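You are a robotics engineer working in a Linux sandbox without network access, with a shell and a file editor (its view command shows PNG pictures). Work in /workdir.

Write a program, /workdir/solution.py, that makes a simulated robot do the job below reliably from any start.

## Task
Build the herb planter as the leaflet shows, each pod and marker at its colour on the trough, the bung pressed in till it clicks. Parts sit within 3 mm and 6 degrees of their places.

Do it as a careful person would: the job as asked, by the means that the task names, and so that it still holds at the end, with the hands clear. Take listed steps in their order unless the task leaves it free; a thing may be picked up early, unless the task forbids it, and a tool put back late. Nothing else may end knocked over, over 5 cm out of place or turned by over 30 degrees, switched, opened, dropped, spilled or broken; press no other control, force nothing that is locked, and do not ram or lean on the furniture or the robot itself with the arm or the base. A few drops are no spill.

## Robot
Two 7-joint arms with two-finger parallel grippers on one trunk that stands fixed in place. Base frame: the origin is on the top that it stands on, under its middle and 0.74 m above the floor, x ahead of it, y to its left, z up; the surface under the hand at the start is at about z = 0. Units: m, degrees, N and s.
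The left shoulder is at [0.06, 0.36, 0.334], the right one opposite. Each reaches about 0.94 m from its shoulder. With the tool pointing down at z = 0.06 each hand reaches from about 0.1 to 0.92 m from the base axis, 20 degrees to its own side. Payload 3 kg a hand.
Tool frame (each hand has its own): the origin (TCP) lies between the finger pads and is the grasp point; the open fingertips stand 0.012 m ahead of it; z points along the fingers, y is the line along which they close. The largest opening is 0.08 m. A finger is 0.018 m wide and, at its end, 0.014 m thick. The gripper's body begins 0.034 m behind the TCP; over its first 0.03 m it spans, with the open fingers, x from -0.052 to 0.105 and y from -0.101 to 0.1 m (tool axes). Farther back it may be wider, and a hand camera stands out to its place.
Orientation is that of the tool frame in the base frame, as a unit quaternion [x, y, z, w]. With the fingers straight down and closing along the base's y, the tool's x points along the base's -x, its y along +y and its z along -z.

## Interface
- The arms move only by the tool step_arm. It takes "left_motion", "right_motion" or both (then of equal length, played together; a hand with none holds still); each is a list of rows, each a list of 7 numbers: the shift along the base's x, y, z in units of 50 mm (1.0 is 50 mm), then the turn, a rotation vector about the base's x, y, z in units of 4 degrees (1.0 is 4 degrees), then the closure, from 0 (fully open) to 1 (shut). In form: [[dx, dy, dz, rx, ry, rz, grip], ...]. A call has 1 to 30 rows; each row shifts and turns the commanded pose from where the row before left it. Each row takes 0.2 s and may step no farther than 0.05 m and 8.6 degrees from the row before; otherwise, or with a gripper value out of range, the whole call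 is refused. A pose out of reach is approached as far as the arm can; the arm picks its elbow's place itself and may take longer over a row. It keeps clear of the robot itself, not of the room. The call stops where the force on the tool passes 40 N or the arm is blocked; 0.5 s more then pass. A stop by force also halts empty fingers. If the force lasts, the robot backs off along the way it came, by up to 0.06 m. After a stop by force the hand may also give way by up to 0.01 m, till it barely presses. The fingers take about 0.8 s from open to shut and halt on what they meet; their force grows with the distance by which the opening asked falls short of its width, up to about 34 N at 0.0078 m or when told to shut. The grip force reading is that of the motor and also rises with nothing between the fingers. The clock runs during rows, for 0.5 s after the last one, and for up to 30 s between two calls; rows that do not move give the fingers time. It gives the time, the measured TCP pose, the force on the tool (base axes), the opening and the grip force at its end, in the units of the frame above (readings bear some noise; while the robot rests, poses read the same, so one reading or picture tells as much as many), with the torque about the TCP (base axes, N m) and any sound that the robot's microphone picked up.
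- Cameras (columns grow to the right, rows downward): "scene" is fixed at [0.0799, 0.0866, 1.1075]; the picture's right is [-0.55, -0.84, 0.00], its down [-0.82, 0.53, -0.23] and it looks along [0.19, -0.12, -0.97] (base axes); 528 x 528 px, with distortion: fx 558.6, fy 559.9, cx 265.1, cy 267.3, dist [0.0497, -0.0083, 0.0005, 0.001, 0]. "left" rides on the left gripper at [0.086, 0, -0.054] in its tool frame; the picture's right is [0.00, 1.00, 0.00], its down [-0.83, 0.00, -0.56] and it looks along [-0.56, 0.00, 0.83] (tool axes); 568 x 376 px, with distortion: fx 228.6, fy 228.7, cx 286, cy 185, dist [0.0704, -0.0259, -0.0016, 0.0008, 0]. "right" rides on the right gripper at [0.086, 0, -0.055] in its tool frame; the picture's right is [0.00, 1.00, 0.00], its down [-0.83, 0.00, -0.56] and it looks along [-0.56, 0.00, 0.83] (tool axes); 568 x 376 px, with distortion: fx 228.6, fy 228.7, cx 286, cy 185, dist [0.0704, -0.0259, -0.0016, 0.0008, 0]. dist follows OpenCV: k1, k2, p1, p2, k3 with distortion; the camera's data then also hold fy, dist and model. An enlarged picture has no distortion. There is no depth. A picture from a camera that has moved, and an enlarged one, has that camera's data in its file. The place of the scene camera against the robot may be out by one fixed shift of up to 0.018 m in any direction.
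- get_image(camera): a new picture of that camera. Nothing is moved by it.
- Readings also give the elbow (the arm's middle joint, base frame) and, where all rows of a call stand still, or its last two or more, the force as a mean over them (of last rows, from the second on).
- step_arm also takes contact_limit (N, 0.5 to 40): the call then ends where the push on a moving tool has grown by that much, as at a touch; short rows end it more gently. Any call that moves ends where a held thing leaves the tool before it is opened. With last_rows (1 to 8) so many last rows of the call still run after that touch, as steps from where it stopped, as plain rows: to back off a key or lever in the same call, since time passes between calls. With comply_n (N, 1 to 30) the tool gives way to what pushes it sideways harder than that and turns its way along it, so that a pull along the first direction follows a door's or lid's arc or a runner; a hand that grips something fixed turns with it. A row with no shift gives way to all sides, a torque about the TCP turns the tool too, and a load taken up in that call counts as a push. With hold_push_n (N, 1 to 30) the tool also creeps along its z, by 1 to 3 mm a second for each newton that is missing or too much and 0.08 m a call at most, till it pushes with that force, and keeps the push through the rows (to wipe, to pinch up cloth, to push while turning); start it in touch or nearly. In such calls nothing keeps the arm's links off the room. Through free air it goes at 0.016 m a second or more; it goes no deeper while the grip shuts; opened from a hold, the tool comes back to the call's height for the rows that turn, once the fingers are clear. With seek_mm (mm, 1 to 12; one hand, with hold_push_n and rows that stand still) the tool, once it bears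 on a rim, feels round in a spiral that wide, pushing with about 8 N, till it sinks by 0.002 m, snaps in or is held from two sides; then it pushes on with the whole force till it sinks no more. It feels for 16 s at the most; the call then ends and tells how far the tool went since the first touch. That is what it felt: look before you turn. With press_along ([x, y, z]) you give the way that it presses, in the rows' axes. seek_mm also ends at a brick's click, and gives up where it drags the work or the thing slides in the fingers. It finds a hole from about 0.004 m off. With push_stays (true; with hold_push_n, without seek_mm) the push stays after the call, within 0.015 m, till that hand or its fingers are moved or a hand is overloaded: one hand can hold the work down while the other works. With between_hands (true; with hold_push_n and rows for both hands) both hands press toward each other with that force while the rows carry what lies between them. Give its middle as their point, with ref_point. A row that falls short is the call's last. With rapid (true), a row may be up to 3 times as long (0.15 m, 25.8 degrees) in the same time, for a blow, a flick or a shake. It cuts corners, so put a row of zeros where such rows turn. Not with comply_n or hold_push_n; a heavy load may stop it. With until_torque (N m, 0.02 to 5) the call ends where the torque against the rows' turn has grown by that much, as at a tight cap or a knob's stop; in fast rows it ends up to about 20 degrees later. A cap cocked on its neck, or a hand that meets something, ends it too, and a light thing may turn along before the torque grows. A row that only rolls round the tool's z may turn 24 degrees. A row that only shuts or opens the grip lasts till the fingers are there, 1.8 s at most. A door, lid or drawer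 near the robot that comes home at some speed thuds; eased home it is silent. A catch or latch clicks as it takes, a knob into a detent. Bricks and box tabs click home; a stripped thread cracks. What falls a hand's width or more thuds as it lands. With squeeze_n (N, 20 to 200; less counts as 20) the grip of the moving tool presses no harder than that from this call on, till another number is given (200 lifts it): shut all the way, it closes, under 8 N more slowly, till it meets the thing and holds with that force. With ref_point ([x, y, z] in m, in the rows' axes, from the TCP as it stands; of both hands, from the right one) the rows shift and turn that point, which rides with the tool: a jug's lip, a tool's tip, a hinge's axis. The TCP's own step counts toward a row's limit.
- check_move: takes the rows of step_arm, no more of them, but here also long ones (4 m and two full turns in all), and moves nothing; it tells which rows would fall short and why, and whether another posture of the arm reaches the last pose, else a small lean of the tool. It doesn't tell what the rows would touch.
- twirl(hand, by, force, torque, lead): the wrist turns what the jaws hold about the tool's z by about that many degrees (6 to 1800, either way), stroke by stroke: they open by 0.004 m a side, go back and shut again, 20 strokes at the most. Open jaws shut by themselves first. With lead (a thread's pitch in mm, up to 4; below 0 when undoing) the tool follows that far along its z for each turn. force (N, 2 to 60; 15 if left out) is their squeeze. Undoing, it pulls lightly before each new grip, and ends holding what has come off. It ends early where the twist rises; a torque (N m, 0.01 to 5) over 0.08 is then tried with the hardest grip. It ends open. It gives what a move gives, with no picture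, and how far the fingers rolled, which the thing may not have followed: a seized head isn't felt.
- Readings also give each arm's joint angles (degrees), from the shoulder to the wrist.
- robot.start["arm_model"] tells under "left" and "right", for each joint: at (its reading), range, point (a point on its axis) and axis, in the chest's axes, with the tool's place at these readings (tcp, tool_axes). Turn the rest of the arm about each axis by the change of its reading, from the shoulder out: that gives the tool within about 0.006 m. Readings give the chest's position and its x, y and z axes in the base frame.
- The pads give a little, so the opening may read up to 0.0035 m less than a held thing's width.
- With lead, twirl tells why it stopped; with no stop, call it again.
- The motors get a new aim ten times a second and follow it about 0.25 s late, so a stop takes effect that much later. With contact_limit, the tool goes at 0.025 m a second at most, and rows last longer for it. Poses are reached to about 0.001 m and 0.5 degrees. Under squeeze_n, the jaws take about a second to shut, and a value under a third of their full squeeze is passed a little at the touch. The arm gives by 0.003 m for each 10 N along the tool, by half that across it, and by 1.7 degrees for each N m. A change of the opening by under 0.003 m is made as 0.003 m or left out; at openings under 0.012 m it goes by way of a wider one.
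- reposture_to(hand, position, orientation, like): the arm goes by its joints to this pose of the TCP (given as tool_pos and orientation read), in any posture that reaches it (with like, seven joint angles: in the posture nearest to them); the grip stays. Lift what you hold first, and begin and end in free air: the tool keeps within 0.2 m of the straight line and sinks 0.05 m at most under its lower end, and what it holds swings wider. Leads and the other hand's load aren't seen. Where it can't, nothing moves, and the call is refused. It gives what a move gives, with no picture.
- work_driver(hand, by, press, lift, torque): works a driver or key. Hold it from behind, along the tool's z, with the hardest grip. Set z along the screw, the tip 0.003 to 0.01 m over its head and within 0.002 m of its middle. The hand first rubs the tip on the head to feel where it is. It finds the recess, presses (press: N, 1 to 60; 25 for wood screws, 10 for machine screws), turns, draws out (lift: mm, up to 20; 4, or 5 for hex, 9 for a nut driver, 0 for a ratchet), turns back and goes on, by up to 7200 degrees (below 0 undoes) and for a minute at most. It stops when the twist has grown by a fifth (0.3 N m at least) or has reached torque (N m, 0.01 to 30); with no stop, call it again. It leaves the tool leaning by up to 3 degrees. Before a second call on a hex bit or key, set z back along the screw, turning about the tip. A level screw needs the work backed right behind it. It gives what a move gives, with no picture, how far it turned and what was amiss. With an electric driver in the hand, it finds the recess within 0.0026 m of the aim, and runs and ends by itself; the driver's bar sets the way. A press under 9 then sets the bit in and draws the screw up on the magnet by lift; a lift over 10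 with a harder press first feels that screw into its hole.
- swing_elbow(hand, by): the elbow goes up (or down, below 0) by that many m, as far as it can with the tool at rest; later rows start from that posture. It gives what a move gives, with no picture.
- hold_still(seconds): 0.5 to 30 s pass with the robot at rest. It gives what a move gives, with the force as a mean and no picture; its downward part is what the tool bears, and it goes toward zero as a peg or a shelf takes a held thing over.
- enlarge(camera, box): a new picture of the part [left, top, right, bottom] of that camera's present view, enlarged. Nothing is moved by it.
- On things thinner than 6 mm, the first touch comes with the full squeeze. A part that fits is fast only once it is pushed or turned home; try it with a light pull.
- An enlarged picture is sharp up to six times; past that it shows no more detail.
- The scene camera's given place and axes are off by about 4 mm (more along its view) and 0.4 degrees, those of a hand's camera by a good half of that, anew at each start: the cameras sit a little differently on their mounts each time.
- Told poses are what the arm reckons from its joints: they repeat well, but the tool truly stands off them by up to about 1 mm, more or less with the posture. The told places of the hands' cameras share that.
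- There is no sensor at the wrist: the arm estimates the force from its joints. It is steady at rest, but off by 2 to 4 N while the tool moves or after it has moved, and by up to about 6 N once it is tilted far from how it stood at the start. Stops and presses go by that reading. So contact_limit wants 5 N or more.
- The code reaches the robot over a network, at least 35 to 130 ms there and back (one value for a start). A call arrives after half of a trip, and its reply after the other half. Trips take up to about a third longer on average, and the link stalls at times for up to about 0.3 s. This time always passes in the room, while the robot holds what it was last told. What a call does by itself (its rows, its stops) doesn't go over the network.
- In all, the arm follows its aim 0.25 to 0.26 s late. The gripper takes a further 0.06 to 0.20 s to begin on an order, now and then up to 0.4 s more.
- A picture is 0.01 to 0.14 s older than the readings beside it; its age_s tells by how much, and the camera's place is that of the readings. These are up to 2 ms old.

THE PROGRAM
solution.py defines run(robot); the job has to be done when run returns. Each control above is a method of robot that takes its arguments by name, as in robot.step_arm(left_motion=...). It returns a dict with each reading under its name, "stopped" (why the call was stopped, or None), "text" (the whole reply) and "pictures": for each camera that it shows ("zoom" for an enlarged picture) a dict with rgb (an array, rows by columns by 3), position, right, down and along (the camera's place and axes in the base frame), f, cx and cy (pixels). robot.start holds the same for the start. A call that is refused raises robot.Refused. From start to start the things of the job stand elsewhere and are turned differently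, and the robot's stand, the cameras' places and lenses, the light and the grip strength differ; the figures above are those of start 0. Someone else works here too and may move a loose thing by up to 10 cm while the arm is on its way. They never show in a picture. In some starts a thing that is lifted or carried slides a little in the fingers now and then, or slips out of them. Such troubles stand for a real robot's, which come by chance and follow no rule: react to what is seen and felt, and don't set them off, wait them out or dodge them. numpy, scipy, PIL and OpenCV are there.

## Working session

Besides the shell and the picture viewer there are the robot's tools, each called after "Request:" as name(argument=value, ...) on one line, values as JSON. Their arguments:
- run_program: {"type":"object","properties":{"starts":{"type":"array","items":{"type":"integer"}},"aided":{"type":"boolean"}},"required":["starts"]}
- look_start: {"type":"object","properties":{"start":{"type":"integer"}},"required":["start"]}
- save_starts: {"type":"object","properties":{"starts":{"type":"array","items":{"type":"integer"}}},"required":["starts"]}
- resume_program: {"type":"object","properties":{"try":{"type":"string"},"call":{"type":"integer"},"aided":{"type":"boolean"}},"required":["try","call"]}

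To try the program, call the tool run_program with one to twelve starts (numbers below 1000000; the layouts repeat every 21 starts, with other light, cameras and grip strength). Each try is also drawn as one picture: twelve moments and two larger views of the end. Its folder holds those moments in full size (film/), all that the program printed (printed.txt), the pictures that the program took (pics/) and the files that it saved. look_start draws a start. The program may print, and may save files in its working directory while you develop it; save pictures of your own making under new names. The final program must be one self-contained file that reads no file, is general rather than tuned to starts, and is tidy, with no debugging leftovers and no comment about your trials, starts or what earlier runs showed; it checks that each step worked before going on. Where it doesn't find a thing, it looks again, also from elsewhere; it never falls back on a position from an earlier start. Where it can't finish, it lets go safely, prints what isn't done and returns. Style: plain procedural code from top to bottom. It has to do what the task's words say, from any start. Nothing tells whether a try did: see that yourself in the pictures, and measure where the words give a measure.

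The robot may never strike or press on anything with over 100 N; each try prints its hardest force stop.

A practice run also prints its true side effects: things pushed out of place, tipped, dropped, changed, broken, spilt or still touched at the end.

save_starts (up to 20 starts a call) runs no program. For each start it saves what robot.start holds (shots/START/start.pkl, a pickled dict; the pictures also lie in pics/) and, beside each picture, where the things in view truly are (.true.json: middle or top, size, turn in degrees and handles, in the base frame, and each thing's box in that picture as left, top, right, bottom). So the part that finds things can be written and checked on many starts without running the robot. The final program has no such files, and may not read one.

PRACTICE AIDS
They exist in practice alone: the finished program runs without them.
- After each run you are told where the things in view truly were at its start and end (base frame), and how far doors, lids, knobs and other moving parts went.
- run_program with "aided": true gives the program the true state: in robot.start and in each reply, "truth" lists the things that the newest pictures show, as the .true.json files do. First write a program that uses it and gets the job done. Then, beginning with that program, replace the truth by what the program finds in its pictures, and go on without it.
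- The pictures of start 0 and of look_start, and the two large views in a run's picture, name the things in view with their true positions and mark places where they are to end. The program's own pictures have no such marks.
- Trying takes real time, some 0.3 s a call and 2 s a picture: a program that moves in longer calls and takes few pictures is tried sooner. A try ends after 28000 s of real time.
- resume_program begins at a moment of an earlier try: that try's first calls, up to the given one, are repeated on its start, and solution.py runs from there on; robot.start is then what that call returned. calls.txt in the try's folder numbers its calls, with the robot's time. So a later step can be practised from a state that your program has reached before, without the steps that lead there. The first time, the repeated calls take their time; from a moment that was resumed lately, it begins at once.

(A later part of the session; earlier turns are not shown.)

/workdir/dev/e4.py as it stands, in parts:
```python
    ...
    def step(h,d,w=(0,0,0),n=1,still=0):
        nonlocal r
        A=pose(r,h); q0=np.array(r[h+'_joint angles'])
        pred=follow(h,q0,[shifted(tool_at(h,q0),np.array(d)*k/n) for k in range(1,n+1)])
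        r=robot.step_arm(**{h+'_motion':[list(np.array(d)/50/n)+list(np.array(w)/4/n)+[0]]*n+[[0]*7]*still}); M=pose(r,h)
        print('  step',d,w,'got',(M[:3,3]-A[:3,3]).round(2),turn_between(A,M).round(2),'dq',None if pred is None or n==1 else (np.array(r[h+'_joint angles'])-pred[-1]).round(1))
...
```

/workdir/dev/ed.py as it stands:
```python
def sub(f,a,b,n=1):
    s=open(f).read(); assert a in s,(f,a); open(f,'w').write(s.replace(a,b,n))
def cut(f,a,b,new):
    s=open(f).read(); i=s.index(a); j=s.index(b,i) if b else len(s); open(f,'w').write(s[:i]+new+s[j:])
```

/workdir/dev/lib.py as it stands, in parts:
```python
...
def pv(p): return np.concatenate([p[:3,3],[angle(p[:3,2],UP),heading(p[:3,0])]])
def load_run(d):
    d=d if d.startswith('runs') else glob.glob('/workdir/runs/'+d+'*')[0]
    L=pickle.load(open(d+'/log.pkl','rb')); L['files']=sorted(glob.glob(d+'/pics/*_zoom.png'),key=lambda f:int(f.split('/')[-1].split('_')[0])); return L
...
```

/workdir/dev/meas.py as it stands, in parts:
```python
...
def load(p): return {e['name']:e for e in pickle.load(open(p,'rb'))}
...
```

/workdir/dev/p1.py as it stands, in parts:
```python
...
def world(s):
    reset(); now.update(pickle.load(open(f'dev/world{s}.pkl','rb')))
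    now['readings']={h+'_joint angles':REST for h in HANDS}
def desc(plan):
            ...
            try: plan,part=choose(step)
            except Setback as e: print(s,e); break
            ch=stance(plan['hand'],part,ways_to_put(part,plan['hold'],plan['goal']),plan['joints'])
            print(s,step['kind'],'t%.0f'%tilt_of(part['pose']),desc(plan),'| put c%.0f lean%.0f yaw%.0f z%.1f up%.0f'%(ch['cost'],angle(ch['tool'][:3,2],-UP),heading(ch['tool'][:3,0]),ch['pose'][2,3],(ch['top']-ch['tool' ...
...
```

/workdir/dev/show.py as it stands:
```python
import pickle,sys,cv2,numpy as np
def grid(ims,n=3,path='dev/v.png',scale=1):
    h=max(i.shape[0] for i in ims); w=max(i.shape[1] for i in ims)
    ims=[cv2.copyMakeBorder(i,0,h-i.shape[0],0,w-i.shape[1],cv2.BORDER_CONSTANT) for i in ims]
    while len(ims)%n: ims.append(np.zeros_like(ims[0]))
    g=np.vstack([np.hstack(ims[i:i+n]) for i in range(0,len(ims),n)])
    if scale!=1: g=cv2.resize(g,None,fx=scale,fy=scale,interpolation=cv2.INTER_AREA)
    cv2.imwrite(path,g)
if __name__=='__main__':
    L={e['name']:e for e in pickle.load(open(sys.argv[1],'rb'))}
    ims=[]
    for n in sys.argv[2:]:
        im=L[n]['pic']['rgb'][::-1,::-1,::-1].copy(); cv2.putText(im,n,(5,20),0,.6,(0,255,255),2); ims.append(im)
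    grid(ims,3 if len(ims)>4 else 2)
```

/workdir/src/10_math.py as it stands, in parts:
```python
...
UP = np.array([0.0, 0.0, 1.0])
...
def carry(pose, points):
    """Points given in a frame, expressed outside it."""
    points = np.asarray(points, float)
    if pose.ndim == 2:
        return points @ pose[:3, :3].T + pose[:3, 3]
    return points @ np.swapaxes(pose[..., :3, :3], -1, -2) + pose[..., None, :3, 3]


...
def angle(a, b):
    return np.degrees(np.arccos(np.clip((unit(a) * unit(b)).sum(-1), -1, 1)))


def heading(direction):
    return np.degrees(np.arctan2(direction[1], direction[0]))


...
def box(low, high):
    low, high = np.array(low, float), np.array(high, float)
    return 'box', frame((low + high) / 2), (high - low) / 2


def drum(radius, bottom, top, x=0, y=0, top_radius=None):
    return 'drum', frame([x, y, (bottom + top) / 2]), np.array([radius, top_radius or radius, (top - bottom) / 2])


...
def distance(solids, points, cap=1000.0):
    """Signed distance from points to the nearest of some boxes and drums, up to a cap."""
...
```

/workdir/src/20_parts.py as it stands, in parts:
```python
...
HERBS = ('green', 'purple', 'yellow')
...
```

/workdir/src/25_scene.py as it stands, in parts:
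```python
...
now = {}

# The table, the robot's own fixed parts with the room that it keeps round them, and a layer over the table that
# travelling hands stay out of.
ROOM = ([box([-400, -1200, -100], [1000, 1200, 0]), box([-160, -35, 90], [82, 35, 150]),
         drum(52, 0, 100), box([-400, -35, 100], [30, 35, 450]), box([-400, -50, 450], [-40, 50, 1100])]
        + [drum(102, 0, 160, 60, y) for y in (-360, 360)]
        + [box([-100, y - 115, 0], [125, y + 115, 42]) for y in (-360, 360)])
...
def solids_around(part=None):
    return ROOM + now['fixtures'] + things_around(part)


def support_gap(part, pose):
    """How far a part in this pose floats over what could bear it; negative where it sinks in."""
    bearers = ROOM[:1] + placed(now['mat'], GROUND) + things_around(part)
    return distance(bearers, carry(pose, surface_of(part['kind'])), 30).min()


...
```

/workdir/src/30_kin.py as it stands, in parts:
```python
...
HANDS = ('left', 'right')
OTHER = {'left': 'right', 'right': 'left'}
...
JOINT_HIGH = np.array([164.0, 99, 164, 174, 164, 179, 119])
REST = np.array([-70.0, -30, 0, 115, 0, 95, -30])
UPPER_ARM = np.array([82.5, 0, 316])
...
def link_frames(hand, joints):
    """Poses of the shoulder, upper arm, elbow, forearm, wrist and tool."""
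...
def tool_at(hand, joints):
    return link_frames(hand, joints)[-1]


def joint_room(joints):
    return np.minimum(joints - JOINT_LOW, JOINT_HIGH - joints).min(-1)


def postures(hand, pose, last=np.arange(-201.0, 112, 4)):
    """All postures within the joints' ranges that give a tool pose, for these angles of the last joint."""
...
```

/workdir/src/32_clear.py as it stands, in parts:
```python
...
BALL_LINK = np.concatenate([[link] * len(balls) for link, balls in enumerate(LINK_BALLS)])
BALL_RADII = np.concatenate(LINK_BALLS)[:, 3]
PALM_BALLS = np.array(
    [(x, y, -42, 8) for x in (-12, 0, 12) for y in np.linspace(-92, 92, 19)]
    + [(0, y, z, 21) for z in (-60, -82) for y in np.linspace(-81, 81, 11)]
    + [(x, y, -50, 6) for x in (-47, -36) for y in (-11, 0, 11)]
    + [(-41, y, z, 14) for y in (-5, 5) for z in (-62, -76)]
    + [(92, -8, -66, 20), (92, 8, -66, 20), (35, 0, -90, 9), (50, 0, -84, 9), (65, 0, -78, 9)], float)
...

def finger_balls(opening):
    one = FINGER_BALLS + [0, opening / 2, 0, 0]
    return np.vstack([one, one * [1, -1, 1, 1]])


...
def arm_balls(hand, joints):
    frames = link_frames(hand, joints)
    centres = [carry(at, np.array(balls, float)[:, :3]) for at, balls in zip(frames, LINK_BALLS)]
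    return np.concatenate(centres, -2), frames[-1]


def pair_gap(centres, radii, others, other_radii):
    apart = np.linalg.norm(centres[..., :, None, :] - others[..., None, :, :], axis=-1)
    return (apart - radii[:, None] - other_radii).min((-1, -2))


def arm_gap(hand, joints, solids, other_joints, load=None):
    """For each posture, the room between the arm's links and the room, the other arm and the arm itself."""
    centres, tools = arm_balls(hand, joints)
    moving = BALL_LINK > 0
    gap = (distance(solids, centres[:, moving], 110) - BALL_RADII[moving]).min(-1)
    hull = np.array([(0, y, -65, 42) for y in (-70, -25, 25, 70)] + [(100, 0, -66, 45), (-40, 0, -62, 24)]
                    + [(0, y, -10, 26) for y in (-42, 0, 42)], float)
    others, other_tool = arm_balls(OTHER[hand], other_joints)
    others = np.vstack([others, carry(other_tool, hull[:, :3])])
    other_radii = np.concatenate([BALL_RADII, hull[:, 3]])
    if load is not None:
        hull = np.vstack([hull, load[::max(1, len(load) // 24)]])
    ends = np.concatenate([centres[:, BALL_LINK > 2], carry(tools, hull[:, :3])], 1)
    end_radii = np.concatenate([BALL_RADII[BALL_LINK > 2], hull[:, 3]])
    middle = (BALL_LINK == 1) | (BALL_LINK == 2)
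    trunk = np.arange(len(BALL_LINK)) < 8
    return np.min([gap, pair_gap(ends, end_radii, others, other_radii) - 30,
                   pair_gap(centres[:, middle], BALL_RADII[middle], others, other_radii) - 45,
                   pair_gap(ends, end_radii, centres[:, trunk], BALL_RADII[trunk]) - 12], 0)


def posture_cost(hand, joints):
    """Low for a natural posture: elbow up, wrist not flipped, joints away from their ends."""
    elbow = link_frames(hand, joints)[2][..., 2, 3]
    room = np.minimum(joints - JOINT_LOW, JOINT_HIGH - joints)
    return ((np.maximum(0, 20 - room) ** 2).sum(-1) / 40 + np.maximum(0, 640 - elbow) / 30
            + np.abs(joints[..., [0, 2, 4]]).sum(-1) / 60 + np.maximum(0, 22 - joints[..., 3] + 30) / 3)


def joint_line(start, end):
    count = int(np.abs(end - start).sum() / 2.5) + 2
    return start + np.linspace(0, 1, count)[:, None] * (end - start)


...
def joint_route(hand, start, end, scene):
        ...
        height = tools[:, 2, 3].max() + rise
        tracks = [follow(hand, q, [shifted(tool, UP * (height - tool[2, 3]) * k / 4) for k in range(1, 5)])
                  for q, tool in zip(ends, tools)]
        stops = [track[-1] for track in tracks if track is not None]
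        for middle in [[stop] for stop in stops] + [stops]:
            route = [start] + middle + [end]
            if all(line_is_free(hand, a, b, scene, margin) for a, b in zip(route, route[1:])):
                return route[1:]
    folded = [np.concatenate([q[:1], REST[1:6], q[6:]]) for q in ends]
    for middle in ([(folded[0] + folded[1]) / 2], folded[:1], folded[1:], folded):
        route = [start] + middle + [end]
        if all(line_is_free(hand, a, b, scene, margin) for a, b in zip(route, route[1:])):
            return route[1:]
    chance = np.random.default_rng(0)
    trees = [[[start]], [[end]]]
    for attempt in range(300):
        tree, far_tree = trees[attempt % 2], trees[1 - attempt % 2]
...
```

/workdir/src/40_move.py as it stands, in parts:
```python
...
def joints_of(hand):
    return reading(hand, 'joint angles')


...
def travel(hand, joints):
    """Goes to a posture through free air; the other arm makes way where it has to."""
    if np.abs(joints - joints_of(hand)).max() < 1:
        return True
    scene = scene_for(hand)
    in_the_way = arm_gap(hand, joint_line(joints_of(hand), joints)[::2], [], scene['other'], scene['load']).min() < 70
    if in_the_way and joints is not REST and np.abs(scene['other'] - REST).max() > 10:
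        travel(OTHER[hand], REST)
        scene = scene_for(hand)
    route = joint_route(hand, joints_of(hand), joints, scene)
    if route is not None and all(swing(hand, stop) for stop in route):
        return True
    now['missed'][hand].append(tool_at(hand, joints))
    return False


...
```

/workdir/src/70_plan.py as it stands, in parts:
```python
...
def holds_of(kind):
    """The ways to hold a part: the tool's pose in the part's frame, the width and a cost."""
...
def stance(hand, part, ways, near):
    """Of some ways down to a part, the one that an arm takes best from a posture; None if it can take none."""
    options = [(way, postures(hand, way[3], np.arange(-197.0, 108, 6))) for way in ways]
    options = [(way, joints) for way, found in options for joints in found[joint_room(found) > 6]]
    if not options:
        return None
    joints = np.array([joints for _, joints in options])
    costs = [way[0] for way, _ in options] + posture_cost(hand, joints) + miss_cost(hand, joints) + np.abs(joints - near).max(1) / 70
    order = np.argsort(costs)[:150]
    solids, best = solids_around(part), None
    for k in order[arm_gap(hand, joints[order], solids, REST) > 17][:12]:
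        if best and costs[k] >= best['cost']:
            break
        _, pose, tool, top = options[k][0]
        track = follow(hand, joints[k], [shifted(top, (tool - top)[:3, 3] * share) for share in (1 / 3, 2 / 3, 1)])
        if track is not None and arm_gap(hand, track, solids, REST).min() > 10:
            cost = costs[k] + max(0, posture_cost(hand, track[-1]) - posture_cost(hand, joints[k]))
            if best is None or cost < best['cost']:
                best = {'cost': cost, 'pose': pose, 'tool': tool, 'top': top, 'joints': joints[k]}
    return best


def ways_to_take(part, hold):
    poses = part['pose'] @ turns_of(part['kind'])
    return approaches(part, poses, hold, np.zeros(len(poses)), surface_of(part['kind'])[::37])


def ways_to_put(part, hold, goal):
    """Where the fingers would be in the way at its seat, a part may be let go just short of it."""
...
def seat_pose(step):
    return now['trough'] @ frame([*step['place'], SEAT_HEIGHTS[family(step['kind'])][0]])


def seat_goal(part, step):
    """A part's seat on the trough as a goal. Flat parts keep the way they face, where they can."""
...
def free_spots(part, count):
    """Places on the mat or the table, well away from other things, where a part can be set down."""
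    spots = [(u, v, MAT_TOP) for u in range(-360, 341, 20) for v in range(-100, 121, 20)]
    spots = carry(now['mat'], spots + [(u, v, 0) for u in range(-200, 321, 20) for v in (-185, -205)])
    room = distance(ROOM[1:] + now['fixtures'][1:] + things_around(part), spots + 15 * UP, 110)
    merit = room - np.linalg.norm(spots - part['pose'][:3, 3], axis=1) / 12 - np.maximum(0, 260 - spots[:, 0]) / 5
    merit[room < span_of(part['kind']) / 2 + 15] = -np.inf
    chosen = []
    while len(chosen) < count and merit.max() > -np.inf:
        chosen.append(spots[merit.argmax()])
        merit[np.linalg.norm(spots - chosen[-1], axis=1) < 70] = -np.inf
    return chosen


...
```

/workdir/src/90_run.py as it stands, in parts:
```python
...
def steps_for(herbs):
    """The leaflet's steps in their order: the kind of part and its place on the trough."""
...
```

```bash
cd /workdir; export OMP_NUM_THREADS=1 OPENBLAS_NUM_THREADS=1; cat > dev/p2.py <<'P'
exec(open('/workdir/dev/lib.py').read())
L=load_run(sys.argv[1]); step,blob,_=[s for s in L['saves'] if sys.argv[2] in s[0]['kind']][0]
now.update(pickle.loads(blob)); now['missed']={h:[] for h in HANDS}
part=[p for p in now['parts'] if p['kind']==step['kind'] and p['seat'] is None][0]; goal=seat_goal(part,step)
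for hold in holds_of(part['kind']):
    if hold['cost']>float(sys.argv[3]): continue
    T=ways_to_take(part,hold)
    if not T: continue
    Pu=ways_to_put(part,hold,goal); t=T[0][2]; s='c%.0f yaw%.0f z%s take %.0f up%.0f put %s'%(hold['cost'],heading(t[:3,0]),t[:3,2].round(2),T[0][0],(T[0][3]-t)[2,3],[round(p[0]) for p in Pu][:2])
    for h in HANDS:
        J=postures(h,T[0][3]); J=J[joint_room(J)>6]
        if len(J):
            g=arm_gap(h,J,solids_around(part),REST); c=posture_cost(h,J); k=c.argmin(); st=stance(h,part,T,REST)
            s+=' | %s n%d best c%.0f g%.0f maxg%.0f %s'%(h[0],len(J),c[k],g[k],g.max(),st and '%.0f'%st['cost'])
    print(s)
P
python3 dev/p2.py 023 'yellow marker' 2.1
```

```text
c0 yaw-177 z[ 0.7   0.04 -0.71] take 10 up85 put [6] | l n4 best c14 g-17 maxg-17 None | r n31 best c7 g-84 maxg-73 None
c2 yaw-177 z[ 0.7   0.04 -0.71] take 12 up85 put [6] | l n4 best c14 g-17 maxg-17 None | r n31 best c7 g-82 maxg-74 None
c2 yaw-177 z[ 0.7   0.04 -0.71] take 12 up100 put [6] | l n4 best c15 g-20 maxg-20 None | r n30 best c6 g-79 maxg-74 None
c2 yaw-177 z[ 0.7   0.04 -0.71] take 8 up85 put [6] | l n4 best c15 g-19 maxg-19 None | r n31 best c7 g-83 maxg-70 None
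c0 yaw-177 z[ 0.61  0.03 -0.79] take 6 up85 put [5] | l n2 best c14 g-23 maxg-23 None | r n34 best c6 g-69 maxg-44 None
c2 yaw-177 z[ 0.61  0.03 -0.79] take 6 up85 put [5] | l n2 best c15 g-23 maxg-23 None | r n34 best c6 g-70 maxg-45 None
c2 yaw-177 z[ 0.61  0.03 -0.79] take 6 up85 put [5] | l n4 best c14 g-22 maxg-22 None | r n34 best c6 g-69 maxg-48 None
c2 yaw-177 z[ 0.61  0.03 -0.79] take 6 up85 put [5] | l n4 best c14 g-22 maxg-22 None | r n34 best c6 g-69 maxg-39 None
c0 yaw-177 z[ 0.5   0.03 -0.87] take 5 up85 put [4] | l n5 best c11 g-17 maxg-17 None | r n37 best c5 g-40 maxg-3 None
c2 yaw-177 z[ 0.5   0.03 -0.87] take 5 up85 put [4] | l n4 best c11 g-18 maxg-16 None | r n37 best c5 g-41 maxg-6 None
c2 yaw-177 z[ 0.5   0.03 -0.87] take 5 up85 put [4] | l n5 best c11 g-18 maxg-18 None | r n35 best c5 g-44 maxg-6 None
c2 yaw-177 z[ 0.5   0.03 -0.87] take 7 up85 put [4] | l n6 best c10 g-15 maxg-15 None | r n37 best c5 g-35 maxg-1 None
c0 yaw-177 z[ 0.38  0.02 -0.92] take 8 up85 put [3] | l n11 best c9 g5 maxg6 None | r n36 best c4 g-2 maxg1 None
c2 yaw-177 z[ 0.38  0.02 -0.92] take 6 up85 put [3] | l n10 best c9 g9 maxg9 None | r n36 best c4 g-3 maxg0 None
c2 yaw-177 z[ 0.38  0.02 -0.92] take 4 up85 put [3] | l n8 best c9 g1 maxg1 None | r n34 best c4 g-7 maxg0 None
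c2 yaw-177 z[ 0.26  0.01 -0.97] take 8 up85 put [2, 17] | l n20 best c8 g48 maxg48 None | r n36 best c3 g5 maxg5 None
c2 yaw3 z[ 0.26  0.01 -0.97] take 8 up85 put [4] | l n18 best c8 g7 maxg48 None | r n39 best c3 g5 maxg5 None
c0 yaw3 z[ 0.38  0.02 -0.92] take 8 up85 put [4] | l n9 best c9 g-6 maxg3 None | r n42 best c3 g-1 maxg-1 None
c2 yaw3 z[ 0.38  0.02 -0.92] take 6 up85 put [4] | l n9 best c9 g-6 maxg7 None | r n42 best c3 g-2 maxg-2 None
c2 yaw3 z[ 0.38  0.02 -0.92] take 4 up85 put [4] | l n7 best c9 g-8 maxg-0 None | r n40 best c3 g-3 maxg-3 None
c0 yaw3 z[ 0.5   0.03 -0.87] take 5 up85 put [5] | l n3 best c11 g-18 maxg-17 None | r n45 best c4 g-8 maxg-8 None
c2 yaw3 z[ 0.5   0.03 -0.87] take 5 up85 put [5] | l n3 best c11 g-18 maxg-16 None | r n45 best c4 g-10 maxg-10 None
c2 yaw3 z[ 0.5   0.03 -0.87] take 7 up85 put [5] | l n4 best c11 g-17 maxg-15 None | r n45 best c4 g-7 maxg-7 None
c2 yaw3 z[ 0.5   0.03 -0.87] take 5 up85 put [5] | l n3 best c12 g-19 maxg-19 None | r n42 best c4 g-10 maxg-10 None
c0 yaw3 z[ 0.61  0.03 -0.79] take 6 up85 put [6] | l n1 best c14 g-23 maxg-23 None | r n44 best c4 g-13 maxg-13 None
c2 yaw3 z[ 0.61  0.03 -0.79] take 6 up85 put [5] | l n1 best c15 g-23 maxg-23 None | r n44 best c4 g-15 maxg-15 None
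c2 yaw3 z[ 0.61  0.03 -0.79] take 6 up85 put [6] | l n2 best c14 g-22 maxg-22 None | r n43 best c4 g-12 maxg-12 None
c2 yaw3 z[ 0.61  0.03 -0.79] take 6 up85 put [5] | l n2 best c14 g-22 maxg-22 None | r n44 best c4 g-13 maxg-13 None
c0 yaw3 z[ 0.7   0.04 -0.71] take 10 up85 put [6] | l n2 best c15 g-18 maxg-18 None | r n45 best c4 g-13 maxg-13 None
c2 yaw3 z[ 0.7   0.04 -0.71] take 12 up85 put [6] | l n2 best c15 g-18 maxg-18 None | r n45 best c4 g-16 maxg-16 None
c2 yaw3 z[ 0.7   0.04 -0.71] take 8 up85 put [6] | l n2 best c15 g-19 maxg-19 None | r n45 best c4 g-14 maxg-14 None
c2 yaw3 z[ 0.7   0.04 -0.71] take 12 up100 put [6] | l n2 best c15 g-20 maxg-20 None | r n43 best c4 g-19 maxg-19 None
c2 yaw3 z[ 0.79  0.04 -0.61] take 14 up100 put [8] | l n3 best c16 g-13 maxg-13 None | r n41 best c4 g-19 maxg-19 None
```

```bash
cd /workdir; export OMP_NUM_THREADS=1 OPENBLAS_NUM_THREADS=1; python3 - <<'P'
exec(open('dev/ed.py').read())
sub('dev/p1.py',"except Setback as e: print(s,e); break","""except Setback as e:
                print(s,'NONE',e); part=[p for p in now['parts'] if p['kind']==step['kind'] and p['seat'] is None][0]; part['pose']=seat_pose(step); part['seat']=step; break""")
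sub('dev/p1.py',"    now['readings']=","    for p in now['parts']: p.update(sought=True,seat=None)\n    now['readings']=")
P
python3 - <<'P'
import json,glob
for s in range(20):
    T={}
    for f in glob.glob(f'/workdir/shots/{s}/pics/*.true.json'):
        d=json.load(open(f)); d=d if isinstance(d,list) else d.get('things',d)
        for t in d: T[t['name']]=t
    t=T.get('herb planter trough'); print(s,t and (t['centre'][:2],t['yaw']),end='; ')
P
(python3 dev/p1.py 0 1 3 4 5 6 > dev/pa.txt 2>&1 &  python3 dev/p1.py 8 9 11 12 14 17 > dev/pb.txt 2>&1; wait); cat dev/pa.txt dev/pb.txt | awk '{c=0; for(i=1;i<=NF;i++) if($i ~ /^c[0-9]+$/){c=substr($i,2)+0; break}} c>19 || /NONE|STAGE|total|Error/' | cut -c1-150
```

```text
0 ([0.348, -0.083], -87.0); 1 ([0.364, -0.108], -88.0); 2 ([0.362, -0.133], -91.0); 3 ([0.362, 0.001], -89.0); 4 ([0.308, -0.08], -90.0); 5 ([0.353, -0.109], -87.0); 6 ([0.289, -0.176], -87.0); 7 ([0.362, -0.143], -90.0); 8 ([0.354, -0.04], -87.0); 9 ([0.362, -0.175], -89.0); 10 ([0.347, -0.116], -90.0); 11 ([0.352, -0.138], -88.0); 12 ([0.31, -0.137], -90.0); 13 ([0.355, -0.123], -89.0); 14 ([0.364, -0.124], -89.0); 15 ([0.329, -0.171], -92.0); 16 ([0.349, -0.144], -94.0); 17 ([0.358, -0.148], -91.0); 18 ([0.288, -0.087], -88.0); 19 ([0.357, -0.135], -88.0); 0 basket t0 l c22 lean30 yaw15 tau30 up100 | put c8 lean30 yaw48 z35.1 up70  3.3s
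0 NONE no way was found to take the yellow marker
0 bung t0 r c20 lean0 yaw176 tau0 up100 | put c5 lean0 yaw-87 z64.2 up40  0.7s
0 total 27.578335762023926
1 dome t0 r c25 lean7 yaw-14 tau8 up100 | put c4 lean7 yaw-133 z80.5 up55  4.8s
1 yellow marker t0 r c26 lean22 yaw2 tau23 up85 | put c11 lean22 yaw2 z55.5 up70  0.3s
1 bung t0 r c20 lean0 yaw169 tau0 up100 | put c5 lean0 yaw-88 z64.2 up40  0.6s
1 total 13.117730379104614
3 green marker t0 r c23 lean7 yaw1 tau8 up85 | put c8 lean7 yaw1 z56.5 up70  0.3s
3 purple marker t0 r c21 lean0 yaw-179 tau0 up100 | put c4 lean0 yaw-179 z56.3 up70  0.2s
3 NONE no way was found to take the yellow marker
3 bung t180 r c32 lean45 yaw-118 tau135 up100 | put c18 lean35 yaw-60 z26.4 up100 STAGE t100 [349. -55.  27.] 1.3s
3 bung t90 l c33 lean38 yaw-60 tau52 up100 | put c17 lean52 yaw76 z67.1 up70  0.5s
3 tube t0 r c22 lean23 yaw-31 tau23 up100 | put c7 lean23 yaw-59 z14.0 up85  3.1s
3 total 20.21171474456787
4 basket t0 l c22 lean30 yaw18 tau30 up100 | put c8 lean30 yaw45 z35.3 up70  3.4s
4 dome t0 r c25 lean53 yaw-30 tau52 up175 | put c10 lean53 yaw15 z81.3 up55  3.5s
4 purple marker t0 r c20 lean0 yaw-180 tau0 up100 | put c6 lean0 yaw-180 z56.1 up70  0.4s
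4 NONE no way was found to take the yellow marker
4 NONE no way was found to take the bung
4 tube t0 l c30 lean37 yaw-21 tau38 up100 | put c13 lean37 yaw-60 z14.5 up85  4.4s
4 float t0 r c21 lean15 yaw27 tau15 up100 | put c9 lean15 yaw30 z16.5 up120  2.3s
4 total 26.594906330108643
5 basket t0 l c23 lean15 yaw34 tau15 up100 | put c6 lean15 yaw108 z35.1 up70  2.4s
5 dome t9 r c21 lean9 yaw70 tau15 up100 | put c4 lean15 yaw18 z81.1 up55  1.7s
5 yellow marker t0 r c25 lean22 yaw3 tau23 up85 | put c11 lean22 yaw3 z56.1 up70  0.3s
5 bung t0 r c23 lean7 yaw16 tau8 up100 | put c5 lean7 yaw-87 z64.4 up55  3.2s
5 total 17.318617820739746
6 basket t0 r c31 lean45 yaw-7 tau45 up175 | put c9 lean45 yaw-0 z10.0 up100 STAGE t0 [240. -60.  10.] 4.6s
6 basket t0 l c26 lean15 yaw15 tau15 up100 | put c7 lean15 yaw93 z35.2 up70  2.4s
6 dome t0 r c21 lean15 yaw144 tau15 up100 | put c10 lean15 yaw18 z81.2 up55  2.9s
6 green marker t0 r c31 lean0 yaw3 tau0 up85 | put c16 lean0 yaw-177 z56.3 up70  0.4s
6 purple marker t0 l c20 lean0 yaw-177 tau0 up100 | put c5 lean0 yaw-177 z56.2 up70  0.6s
6 yellow marker t0 r c24 lean15 yaw3 tau15 up85 | put c6 lean15 yaw150 z10.0 up100 STAGE t0 [280.  40.  10.] 6.6s
6 yellow marker t0 r c34 lean23 yaw-0 tau23 up100 | put c24 lean22 yaw3 z56.2 up70  4.7s
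6 NONE no way was found to take the bung
6 tube t0 l c33 lean30 yaw-79 tau30 up100 | put c18 lean30 yaw-42 z14.1 up85  8.2s
6 float t0 l c25 lean15 yaw-53 tau15 up100 | put c9 lean15 yaw-12 z16.1 up120  7.4s
6 total 49.28359603881836
8 dome t13 r c22 lean37 yaw175 tau45 up99 | put c8 lean45 yaw153 z81.8 up55  10.9s
8 NONE no way was found to take the yellow marker
8 bung t86 l c23 lean15 yaw8 tau82 up97 | put c10 lean14 yaw30 z20.9 up85 STAGE t68 [276. -91.  20.] 2.4s
8 bung t68 r c39 lean20 yaw21 tau52 up97 | put c19 lean53 yaw78 z67.0 up70  2.3s
8 tube t0 r c20 lean23 yaw-31 tau23 up100 | put c8 lean22 yaw-57 z14.9 up85  3.5s
8 total 30.13519787788391
9 basket t78 r c39 lean44 yaw-165 tau120 up140 | put c9 lean40 yaw150 z28.2 up100 STAGE t80 [274.  83.  27.] 4.3s
9 basket t80 r c28 lean28 yaw150 tau52 up100 | put c15 lean52 yaw151 z37.7 up70  0.7s
9 yellow pod t85 l c9 lean5 yaw2 tau90 up100 | put c4 lean4 yaw-30 z13.9 up100 STAGE t86 [-104. -158.   14.] 1.8s
9 yellow pod t86 l c52 lean30 yaw-22 tau60 up97 | put c37 lean60 yaw151 z41.7 up70  3.6s
9 yellow marker t0 r c26 lean22 yaw1 tau23 up100 | put c12 lean22 yaw1 z56.2 up70  0.3s
9 bung t0 r c22 lean0 yaw-89 tau0 up100 | put c5 lean0 yaw-89 z63.5 up55  0.8s
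9 total 20.394307136535645
11 NONE no way was found to take the basket
11 yellow marker t0 r c25 lean22 yaw3 tau23 up100 | put c11 lean22 yaw2 z56.3 up70  0.3s
11 bung t0 r c22 lean7 yaw-2 tau8 up100 | put c9 lean8 yaw-88 z64.0 up40  0.5s
11 total 17.678659439086914
12 basket t0 l c24 lean30 yaw11 tau30 up100 | put c9 lean30 yaw45 z34.3 up70  2.4s
12 yellow pod t85 r c17 lean28 yaw-180 tau112 up120 | put c6 lean26 yaw180 z23.4 up100 STAGE t86 [280. 111.  24.] 2.0s
12 yellow pod t86 r c29 lean26 yaw-180 tau60 up100 | put c18 lean60 yaw150 z40.8 up70  1.3s
12 yellow marker t0 r c31 lean15 yaw1 tau15 up100 | put c14 lean15 yaw0 z55.3 up70  0.4s
12 NONE no way was found to take the bung
12 tube t0 l c27 lean30 yaw151 tau30 up100 | put c13 lean30 yaw120 z13.2 up85  6.2s
12 float t0 r c24 lean15 yaw-169 tau15 up100 | put c15 lean15 yaw-135 z15.2 up120  2.5s
12 total 36.412760734558105
14 basket t0 l c20 lean15 yaw36 tau15 up100 | put c6 lean15 yaw106 z36.2 up70  2.2s
14 yellow pod t85 r c11 lean5 yaw12 tau90 up100 | put c4 lean4 yaw-30 z15.2 up100 STAGE t86 [-104. -158.   14.] 3.3s
14 yellow pod t86 l c53 lean30 yaw-22 tau60 up97 | put c37 lean60 yaw151 z42.7 up70  2.7s
14 dome t10 r c24 lean9 yaw79 tau8 up99 | put c4 lean8 yaw31 z82.2 up55  2.0s
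14 yellow marker t0 r c25 lean22 yaw1 tau23 up85 | put c11 lean22 yaw1 z57.2 up70  0.3s
14 bung t0 r c22 lean7 yaw12 tau8 up100 | put c9 lean8 yaw-104 z64.8 up55  0.6s
14 total 20.80028510093689
17 yellow marker t0 r c26 lean22 yaw-1 tau23 up100 | put c12 lean22 yaw-1 z56.5 up70  0.3s
17 bung t62 r c36 lean40 yaw-179 tau90 up108 | put c6 lean22 yaw180 z20.7 up100 STAGE t68 [280.  10.  20.] 6.3s
17 bung t68 r c26 lean23 yaw-180 tau45 up100 | put c16 lean45 yaw-106 z66.7 up55  0.6s
17 total 20.303483724594116
```

```bash
cd /workdir; export OMP_NUM_THREADS=1 OPENBLAS_NUM_THREADS=1; python3 - <<'P'
exec(open('/workdir/dev/lib.py').read())
B=pickle.load(open('dev/bounds.pkl','rb')); o=[]
for b in B:
    if b['why'][-1]!='m': continue
    C,T=arm_balls(b['h'],b['q']); O,_=arm_balls(b['b'],b['O']); F=np.vstack([PALM_BALLS,finger_balls(80)])
    A=np.vstack([C,carry(T,F[:,:3])]); R=np.concatenate([BALL_RADII,F[:,3]])
    G=np.linalg.norm(A[:,None]-O[None],axis=2)-R[:,None]-BALL_RADII[None]; i,j=np.unravel_index(G.argmin(),G.shape)
    o.append((b['h'][0],'L%d.%d'%(BALL_LINK[i],i) if i<len(C) else 'H%s'%F[i-len(C),:3].round().astype(int).tolist(),int(j),round(G.min()),b['yaw']))
import collections
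D=collections.defaultdict(list)
for h,a,j,g,y in o: D[(h,a,j)].append(g)
for k in sorted(D): print(k,sorted(D[k]))
P
```

```text
('l', 'H[0, -81, -82]', 5) [17]
('l', 'H[92, -8, -66]', 5) [-3]
('l', 'H[92, 8, -66]', 0) [59]
('l', 'H[92, 8, -66]', 5) [56]
('l', 'L4.21', 5) [104]
('l', 'L4.23', 5) [11, 14, 15, 16, 77]
('l', 'L4.24', 5) [36, 37, 37]
('l', 'L5.26', 5) [20]
('l', 'L5.27', 5) [3, 5, 6, 28, 36]
('l', 'L5.29', 5) [-1, 6, 21]
('r', 'H[-12, -92, -42]', 2) [18, 22]
('r', 'H[-12, 92, -42]', 2) [-1]
('r', 'H[-41, -5, -76]', 2) [13]
('r', 'H[-41, 5, -76]', 2) [14]
('r', 'H[0, 81, -60]', 2) [-6]
('r', 'H[12, -92, -42]', 2) [12, 16]
('r', 'H[92, -8, -66]', 2) [-27, 9, 10]
('r', 'H[92, 8, -66]', 2) [-32]
('r', 'L3.19', 3) [-4, -1, -1, 2, 5, 5, 9, 12, 12, 14, 15, 15, 16, 22, 23, 27]
('r', 'L4.23', 3) [14, 17, 18]
('r', 'L4.24', 3) [26, 26]
('r', 'L5.27', 3) [7, 12, 13, 14]
('r', 'L5.29', 2) [0]
('r', 'L5.29', 3) [10, 13, 16]
```

```bash
cd /workdir; export OMP_NUM_THREADS=1 OPENBLAS_NUM_THREADS=1; python3 - <<'P'
exec(open('dev/ed.py').read())
f='src/25_scene.py'
cut(f,"# The table, the robot's own","LAYER =","""# The robot's own fixed parts, the table, and a layer over the table that travelling hands stay out of.
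BODY = ([box([-160, -35, 90], [82, 35, 150]), drum(52, 0, 100), box([-400, -35, 100], [30, 35, 450]),
         box([-400, -50, 450], [-40, 50, 1100])]
        + [solid for y in (-360, 360) for solid in (drum(78, 0, 145, 60, y), box([-100, y - 95, 0], [105, y + 95, 22]))])
TABLE = box([-400, -1200, -100], [1000, 1200, 0])
""")
sub(f,"return ROOM + now","return [TABLE] + BODY + now"); sub(f,"ROOM[:1]","[TABLE]")
sub('src/70_plan.py',"ROOM[1:]","BODY")
sub('src/30_kin.py',"REST = np.array([-70.0, -30, 0, 115, 0, 95, -30])","REST = np.array([40.0, -15, -120, 105, 0, 95, -30])\nFOLDED = np.array([0.0, -30, 0, 115, 0, 95, -30])")
f='src/32_clear.py'
sub(f,"REST[1:6]","FOLDED[1:6]")
sub(f,"""

def finger_balls""","""HULL_BALLS = np.array([(0, y, z, 25) for z in (-57, -84) for y in np.linspace(-78, 78, 5)]
                      + [(92, 0, -66, 28), (-41, 0, -64, 22), (0, -22, -10, 24), (0, 22, -10, 24)], float)


def finger_balls""")
cut(f,"def arm_gap","def posture_cost",'''def self_gap(hand, joints, other_joints, load=None):
    """For each posture, the room between the arm and the rest of the robot, less what the robot insists on."""
    centres, tools = arm_balls(hand, joints)
    others, other_tool = arm_balls(OTHER[hand], other_joints)
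    others = np.vstack([others, carry(other_tool, HULL_BALLS[:, :3])])
    other_radii = np.concatenate([BALL_RADII, HULL_BALLS[:, 3] + 25])
    hull = HULL_BALLS if load is None else np.vstack([HULL_BALLS, load[::max(1, len(load) // 24)]])
    ends = np.concatenate([centres[:, BALL_LINK > 2], carry(tools, hull[:, :3])], 1)
    end_radii = np.concatenate([BALL_RADII[BALL_LINK > 2], hull[:, 3]])
    middle = (BALL_LINK == 1) | (BALL_LINK == 2)
    trunk = np.arange(len(BALL_LINK)) < 8
    return np.min([(distance(BODY, ends, 140) - end_radii).min(-1) - 4, pair_gap(ends, end_radii, others, other_radii),
                   pair_gap(centres[:, middle], BALL_RADII[middle], others, other_radii) - 15,
                   pair_gap(ends, end_radii, centres[:, trunk], BALL_RADII[trunk])], 0) - 12


def arm_gap(hand, joints, solids, other_joints, load=None):
    """For each posture, the room between the arm's links and some solids or the rest of the robot."""
    moving = BALL_LINK > 0
    gap = (distance(solids, arm_balls(hand, joints)[0][:, moving], 110) - BALL_RADII[moving]).min(-1)
    return np.minimum(gap, self_gap(hand, joints, other_joints, load))


''')
sub('src/40_move.py',"arm_gap(hand, joint_line(joints_of(hand), joints)[::2], [], scene['other'], scene['load']).min() < 70","self_gap(hand, joint_line(joints_of(hand), joints)[::2], scene['other'], scene['load']).min() < 90")
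f='src/70_plan.py'
sub(f,"arm_gap(hand, joints[order], solids, REST) > 17][:12]","arm_gap(hand, joints[order], solids, REST) > 13][:16]")
sub(f,"""            cost = costs[k] + max(0, posture_cost(hand, track[-1]) - posture_cost(hand, joints[k]))
""","""            cost = costs[k] + max(0, posture_cost(hand, track[-1]) - posture_cost(hand, joints[k]))
            cost += max(0, 35 - self_gap(hand, track, REST).min()) / 5
""")
P
python3 - <<'P'
exec(open('/workdir/dev/lib.py').read())
for h in HANDS: print([f[:3,3].round() for f in link_frames(h,REST)][2:],tool_at(h,REST)[:3,2])
P
cat > dev/pall.sh <<'P'
cd /workdir; export OMP_NUM_THREADS=1 OPENBLAS_NUM_THREADS=1
(python3 dev/p1.py 0 1 3 4 5 6 > dev/pa.txt 2>&1 &  python3 dev/p1.py 8 9 11 12 14 17 > dev/pb.txt 2>&1; wait); cat dev/pa.txt dev/pb.txt | awk '{c=0; for(i=1;i<=NF;i++) if($i ~ /^c[0-9]+$/){c=substr($i,2)+0; break}} c>'$1' || /NONE|STAGE|Error/' | cut -c1-150
P
bash dev/pall.sh 24
```

```text
[array([ 13., 493., 629.]), array([ 90., 872., 559.]), array([ 90., 872., 559.]), array([137., 846., 340.])] [ 0.12 -0.49 -0.86]
[array([  13., -493.,  629.]), array([  90., -872.,  559.]), array([  90., -872.,  559.]), array([ 137., -846.,  340.])] [ 0.12  0.49 -0.86]
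0 yellow marker t0 r c27 lean22 yaw3 tau23 up85 | put c12 lean22 yaw3 z56.2 up70  0.6s
1 dome t0 l c26 lean15 yaw46 tau15 up100 | put c5 lean15 yaw107 z80.5 up55  5.5s
1 yellow marker t0 r c26 lean22 yaw2 tau23 up85 | put c11 lean22 yaw2 z55.5 up70  0.5s
3 yellow marker t0 r c30 lean15 yaw2 tau15 up85 | put c8 lean15 yaw1 z56.1 up70  1.4s
3 bung t180 r c36 lean45 yaw-118 tau135 up100 | put c16 lean35 yaw-30 z26.5 up100 STAGE t100 [285. -11.  27.] 3.1s
3 bung t90 l c33 lean37 yaw-30 tau52 up100 | put c17 lean52 yaw76 z67.1 up70  0.8s
4 dome t0 r c28 lean53 yaw-45 tau52 up100 | put c10 lean52 yaw-45 z81.3 up55  14.4s
4 yellow marker t0 r c39 lean15 yaw1 tau15 up100 | put c16 lean15 yaw0 z56.3 up70  1.6s
4 NONE no way was found to take the bung
5 yellow marker t0 r c26 lean22 yaw3 tau23 up85 | put c11 lean22 yaw3 z56.1 up70  0.5s
6 basket t0 l c31 lean30 yaw-7 tau30 up100 | put c9 lean30 yaw63 z35.2 up70  4.0s
6 dome t0 r c25 lean15 yaw144 tau15 up100 | put c10 lean15 yaw18 z81.2 up55  4.3s
6 green marker t0 r c35 lean0 yaw3 tau0 up85 | put c18 lean0 yaw-177 z56.3 up70  0.6s
6 NONE no way was found to take the yellow marker
6 NONE no way was found to take the bung
6 tube t0 r c30 lean15 yaw161 tau15 up100 | put c19 lean15 yaw18 z14.1 up85  5.9s
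8 dome t13 l c27 lean17 yaw33 tau30 up100 | put c7 lean30 yaw123 z81.8 up55  10.1s
8 yellow marker t0 r c31 lean15 yaw-177 tau15 up85 | put c9 lean15 yaw-177 z56.8 up70  0.6s
8 bung t86 l c19 lean4 yaw6 tau90 up100 | put c11 lean22 yaw30 z20.9 up85 STAGE t68 [276. -91.  20.] 7.9s
8 bung t68 l c35 lean8 yaw30 tau60 up100 | put c23 lean60 yaw168 z67.0 up85  2.3s
9 basket t78 r c43 lean44 yaw-165 tau120 up116 | put c9 lean40 yaw150 z28.2 up100 STAGE t80 [274.  83.  27.] 28.0s
9 basket t80 r c28 lean28 yaw150 tau52 up100 | put c15 lean52 yaw151 z37.7 up70  1.2s
9 yellow pod t85 l c21 lean20 yaw2 tau105 up100 | put c8 lean19 yaw-60 z13.9 up100 STAGE t86 [ -93. -170.   14.] 11.7s
9 yellow pod t86 l c39 lean24 yaw126 tau68 up97 | put c17 lean58 yaw-150 z2.0 up100 STAGE t10 [ -63. -180.    2.] 14.7s
9 yellow marker t0 r c27 lean22 yaw1 tau23 up100 | put c13 lean22 yaw1 z56.2 up70  0.5s
11 basket t26 l c63 lean34 yaw3 tau60 up100 | put c41 lean60 yaw152 z41.3 up70  2.6s
11 yellow marker t0 r c27 lean22 yaw3 tau23 up100 | put c12 lean22 yaw2 z56.3 up70  0.5s
12 yellow pod t85 r c30 lean38 yaw171 tau120 up97 | put c8 lean34 yaw180 z23.4 up100 STAGE t86 [280. 111.  24.] 15.3s
12 yellow pod t86 r c29 lean26 yaw-180 tau60 up100 | put c18 lean60 yaw150 z40.8 up70  2.0s
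12 yellow marker t0 l c32 lean15 yaw-179 tau15 up100 | put c9 lean15 yaw-180 z55.3 up70  0.6s
12 tube t0 r c26 lean15 yaw91 tau15 up100 | put c16 lean15 yaw15 z13.2 up85  5.4s
14 yellow pod t85 l c20 lean20 yaw12 tau105 up100 | put c7 lean19 yaw-0 z15.4 up100 STAGE t86 [ -40. -154.   14.] 15.2s
14 yellow pod t86 l c70 lean30 yaw-8 tau60 up97 | put c48 lean60 yaw166 z46.2 up70  7.2s
14 dome t10 r c27 lean9 yaw-101 tau8 up99 | put c4 lean8 yaw-149 z82.2 up55  2.5s
14 yellow marker t0 r c25 lean22 yaw1 tau23 up85 | put c11 lean22 yaw1 z57.2 up70  0.5s
17 yellow marker t0 r c27 lean22 yaw-1 tau23 up100 | put c12 lean22 yaw-1 z56.5 up70  0.5s
17 bung t62 r c40 lean40 yaw-179 tau90 up108 | put c6 lean22 yaw180 z20.7 up100 STAGE t68 [280.  10.  20.] 23.6s
17 bung t68 r c26 lean23 yaw-180 tau45 up100 | put c16 lean45 yaw-106 z66.7 up55  1.0s
```

```bash
cd /workdir; export OMP_NUM_THREADS=1 OPENBLAS_NUM_THREADS=1; python3 - <<'P'
exec(open('dev/ed.py').read())
sub('src/30_kin.py',"[40.0, -15, -120, 105, 0, 95, -30]","[30.0, -25, -80, 110, 0, 105, -30]")
P
cat > dev/p3.py <<'P'
exec(open('/workdir/dev/p1.py').read().split("if __name__")[0])
s=int(sys.argv[1]); world(s)
for step in steps_for(HERBS):
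    part=sorted([p for p in now['parts'] if p['kind']==step['kind'] and p['seat'] is None],key=lambda p:-p['pose'][0,3])[0]
    if sys.argv[2] in step['kind']: break
    part['pose']=seat_pose(step); part['seat']=step
print(s,part['kind'],pv(part['pose']),'trough',pv(now['trough']).round(),'REST',tool_at('left',REST)[:3,3].round())
goal=seat_goal(part,step); n=0
for hold in holds_of(part['kind']):
    if hold['cost']>float(sys.argv[3]): continue
    T=ways_to_take(part,hold)
    if not T: continue
    Pu=ways_to_put(part,hold,goal); o='c%.0f tau%.0f takes %d (%.0f) puts %d'%(hold['cost'],angle(hold['tool'][:3,2],-UP),len(T),min(t[0] for t in T),len(Pu))
    for h in HANDS:
        a=stance(h,part,T,REST); b=Pu and stance(h,part,Pu,REST); o+=' | %s %s %s'%(h[0],a and '%.0f'%a['cost'],b and '%.0f'%b['cost'])
    print(o); n+=1
    if n>11: break
P
python3 dev/p3.py 4 bung 1; python3 dev/p3.py 6 bung 1; python3 dev/p3.py 6 'yellow marker' 2.1
```

```text
4 bung [ 117.77 -252.75   21.44  179.99  -57.66] trough [308. -82.   0.   0. -90.] REST [312. 698. 403.]
6 bung [ 164.34 -253.05    9.87    0.01   29.63] trough [ 290. -174.    0.    0.  -87.] REST [312. 698. 403.]
c0 tau8 takes 2 (5) puts 7 | l None 9 | r None 8
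c0 tau15 takes 2 (4) puts 7 | l None 9 | r None 8
6 yellow marker [167.33 110.78  11.33   0.09 -86.72] trough [ 290. -174.    0.    0.  -87.] REST [312. 698. 403.]
c0 tau45 takes 1 (8) puts 1 | l None None | r None None
c2 tau45 takes 1 (9) puts 1 | l None None | r None None
c2 tau45 takes 1 (10) puts 1 | l None None | r None None
c2 tau45 takes 1 (7) puts 1 | l None None | r None None
c0 tau38 takes 1 (6) puts 1 | l None None | r None None
c2 tau38 takes 1 (6) puts 1 | l None None | r None None
c2 tau38 takes 1 (6) puts 1 | l None None | r None None
c2 tau38 takes 1 (6) puts 1 | l None None | r None None
c0 tau30 takes 1 (5) puts 1 | l None None | r None None
c2 tau30 takes 1 (5) puts 1 | l None None | r None None
c2 tau30 takes 1 (5) puts 1 | l None None | r None None
c2 tau30 takes 1 (7) puts 1 | l None None | r None None
```

```bash
cd /workdir; python3 - <<'P'
import json,glob,cv2,numpy as np
for s in range(20):
    T={}
    for f in glob.glob(f'/workdir/shots/{s}/pics/*.true.json'):
        d=json.load(open(f)); d=d if isinstance(d,list) else d.get('things',d)
        for t in d: T[t['name'],tuple(t['centre'])]=t
    o=[]
    for (n,c),t in T.items():
        r=min(np.hypot(c[0]-.06,c[1]-y) for y in (.36,-.36))*1000
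        if (r<175 or t.get('tilt',0)>3 or c[0]<0.17) and 'board' not in n: o.append('%s%s r%.0f t%s'%(n.split()[-1],[round(1000*x) for x in c],r,t.get('tilt')))
    print(s,'; '.join(o))
ims=[cv2.imread(glob.glob(f'shots/{s}/pics/*scene.png')[0]) for s in (4,6,18)]
cv2.imwrite('dev/v.png',np.hstack(ims))
P
```

```text
0 basket[221, -335, 38] r163 t0
1 dome[378, -509, 34] r351 t18; dome[470, -507, 34] r436 t17
2 dome[447, -540, 33] r427 t15
3 dome[521, -367, 34] r461 t17
4 basket[220, -325, 38] r164 t0; dome[161, -440, 37] r129 t0; dome[269, -481, 34] r241 t18
5 dome[219, -514, 32] r221 t11
6 plate[157, -114, 18] r264 t0; basket[186, -359, 38] r126 t0; marker[167, 109, 34] r273 t0
7 dome[529, -495, 33] r488 t16
8 dome[227, -433, 33] r182 t13
9 basket[181, -420, 22] r135 t79; pod[170, -35, 16] r343 t85
10 
11 basket[195, -360, 32] r135 t26
12 plate[154, -81, 17] r294 t8; basket[216, -372, 38] r156 t0; dome[443, -544, 32] r425 t12; pod[112, 122, 16] r244 t85
13 
14 dome[218, -512, 32] r219 t12; pod[171, 71, 17] r310 t85
15 basket[218, -421, 38] r169 t0; dome[459, -575, 32] r453 t12
16 dome[441, -557, 33] r429 t15
17 dome[512, -472, 35] r466 t19
18 basket[196, -314, 38] r144 t0; dome[169, -438, 37] r134 t0; tube[185, 265, 52] r157 t0
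19 basket[225, -384, 38] r167 t0
```

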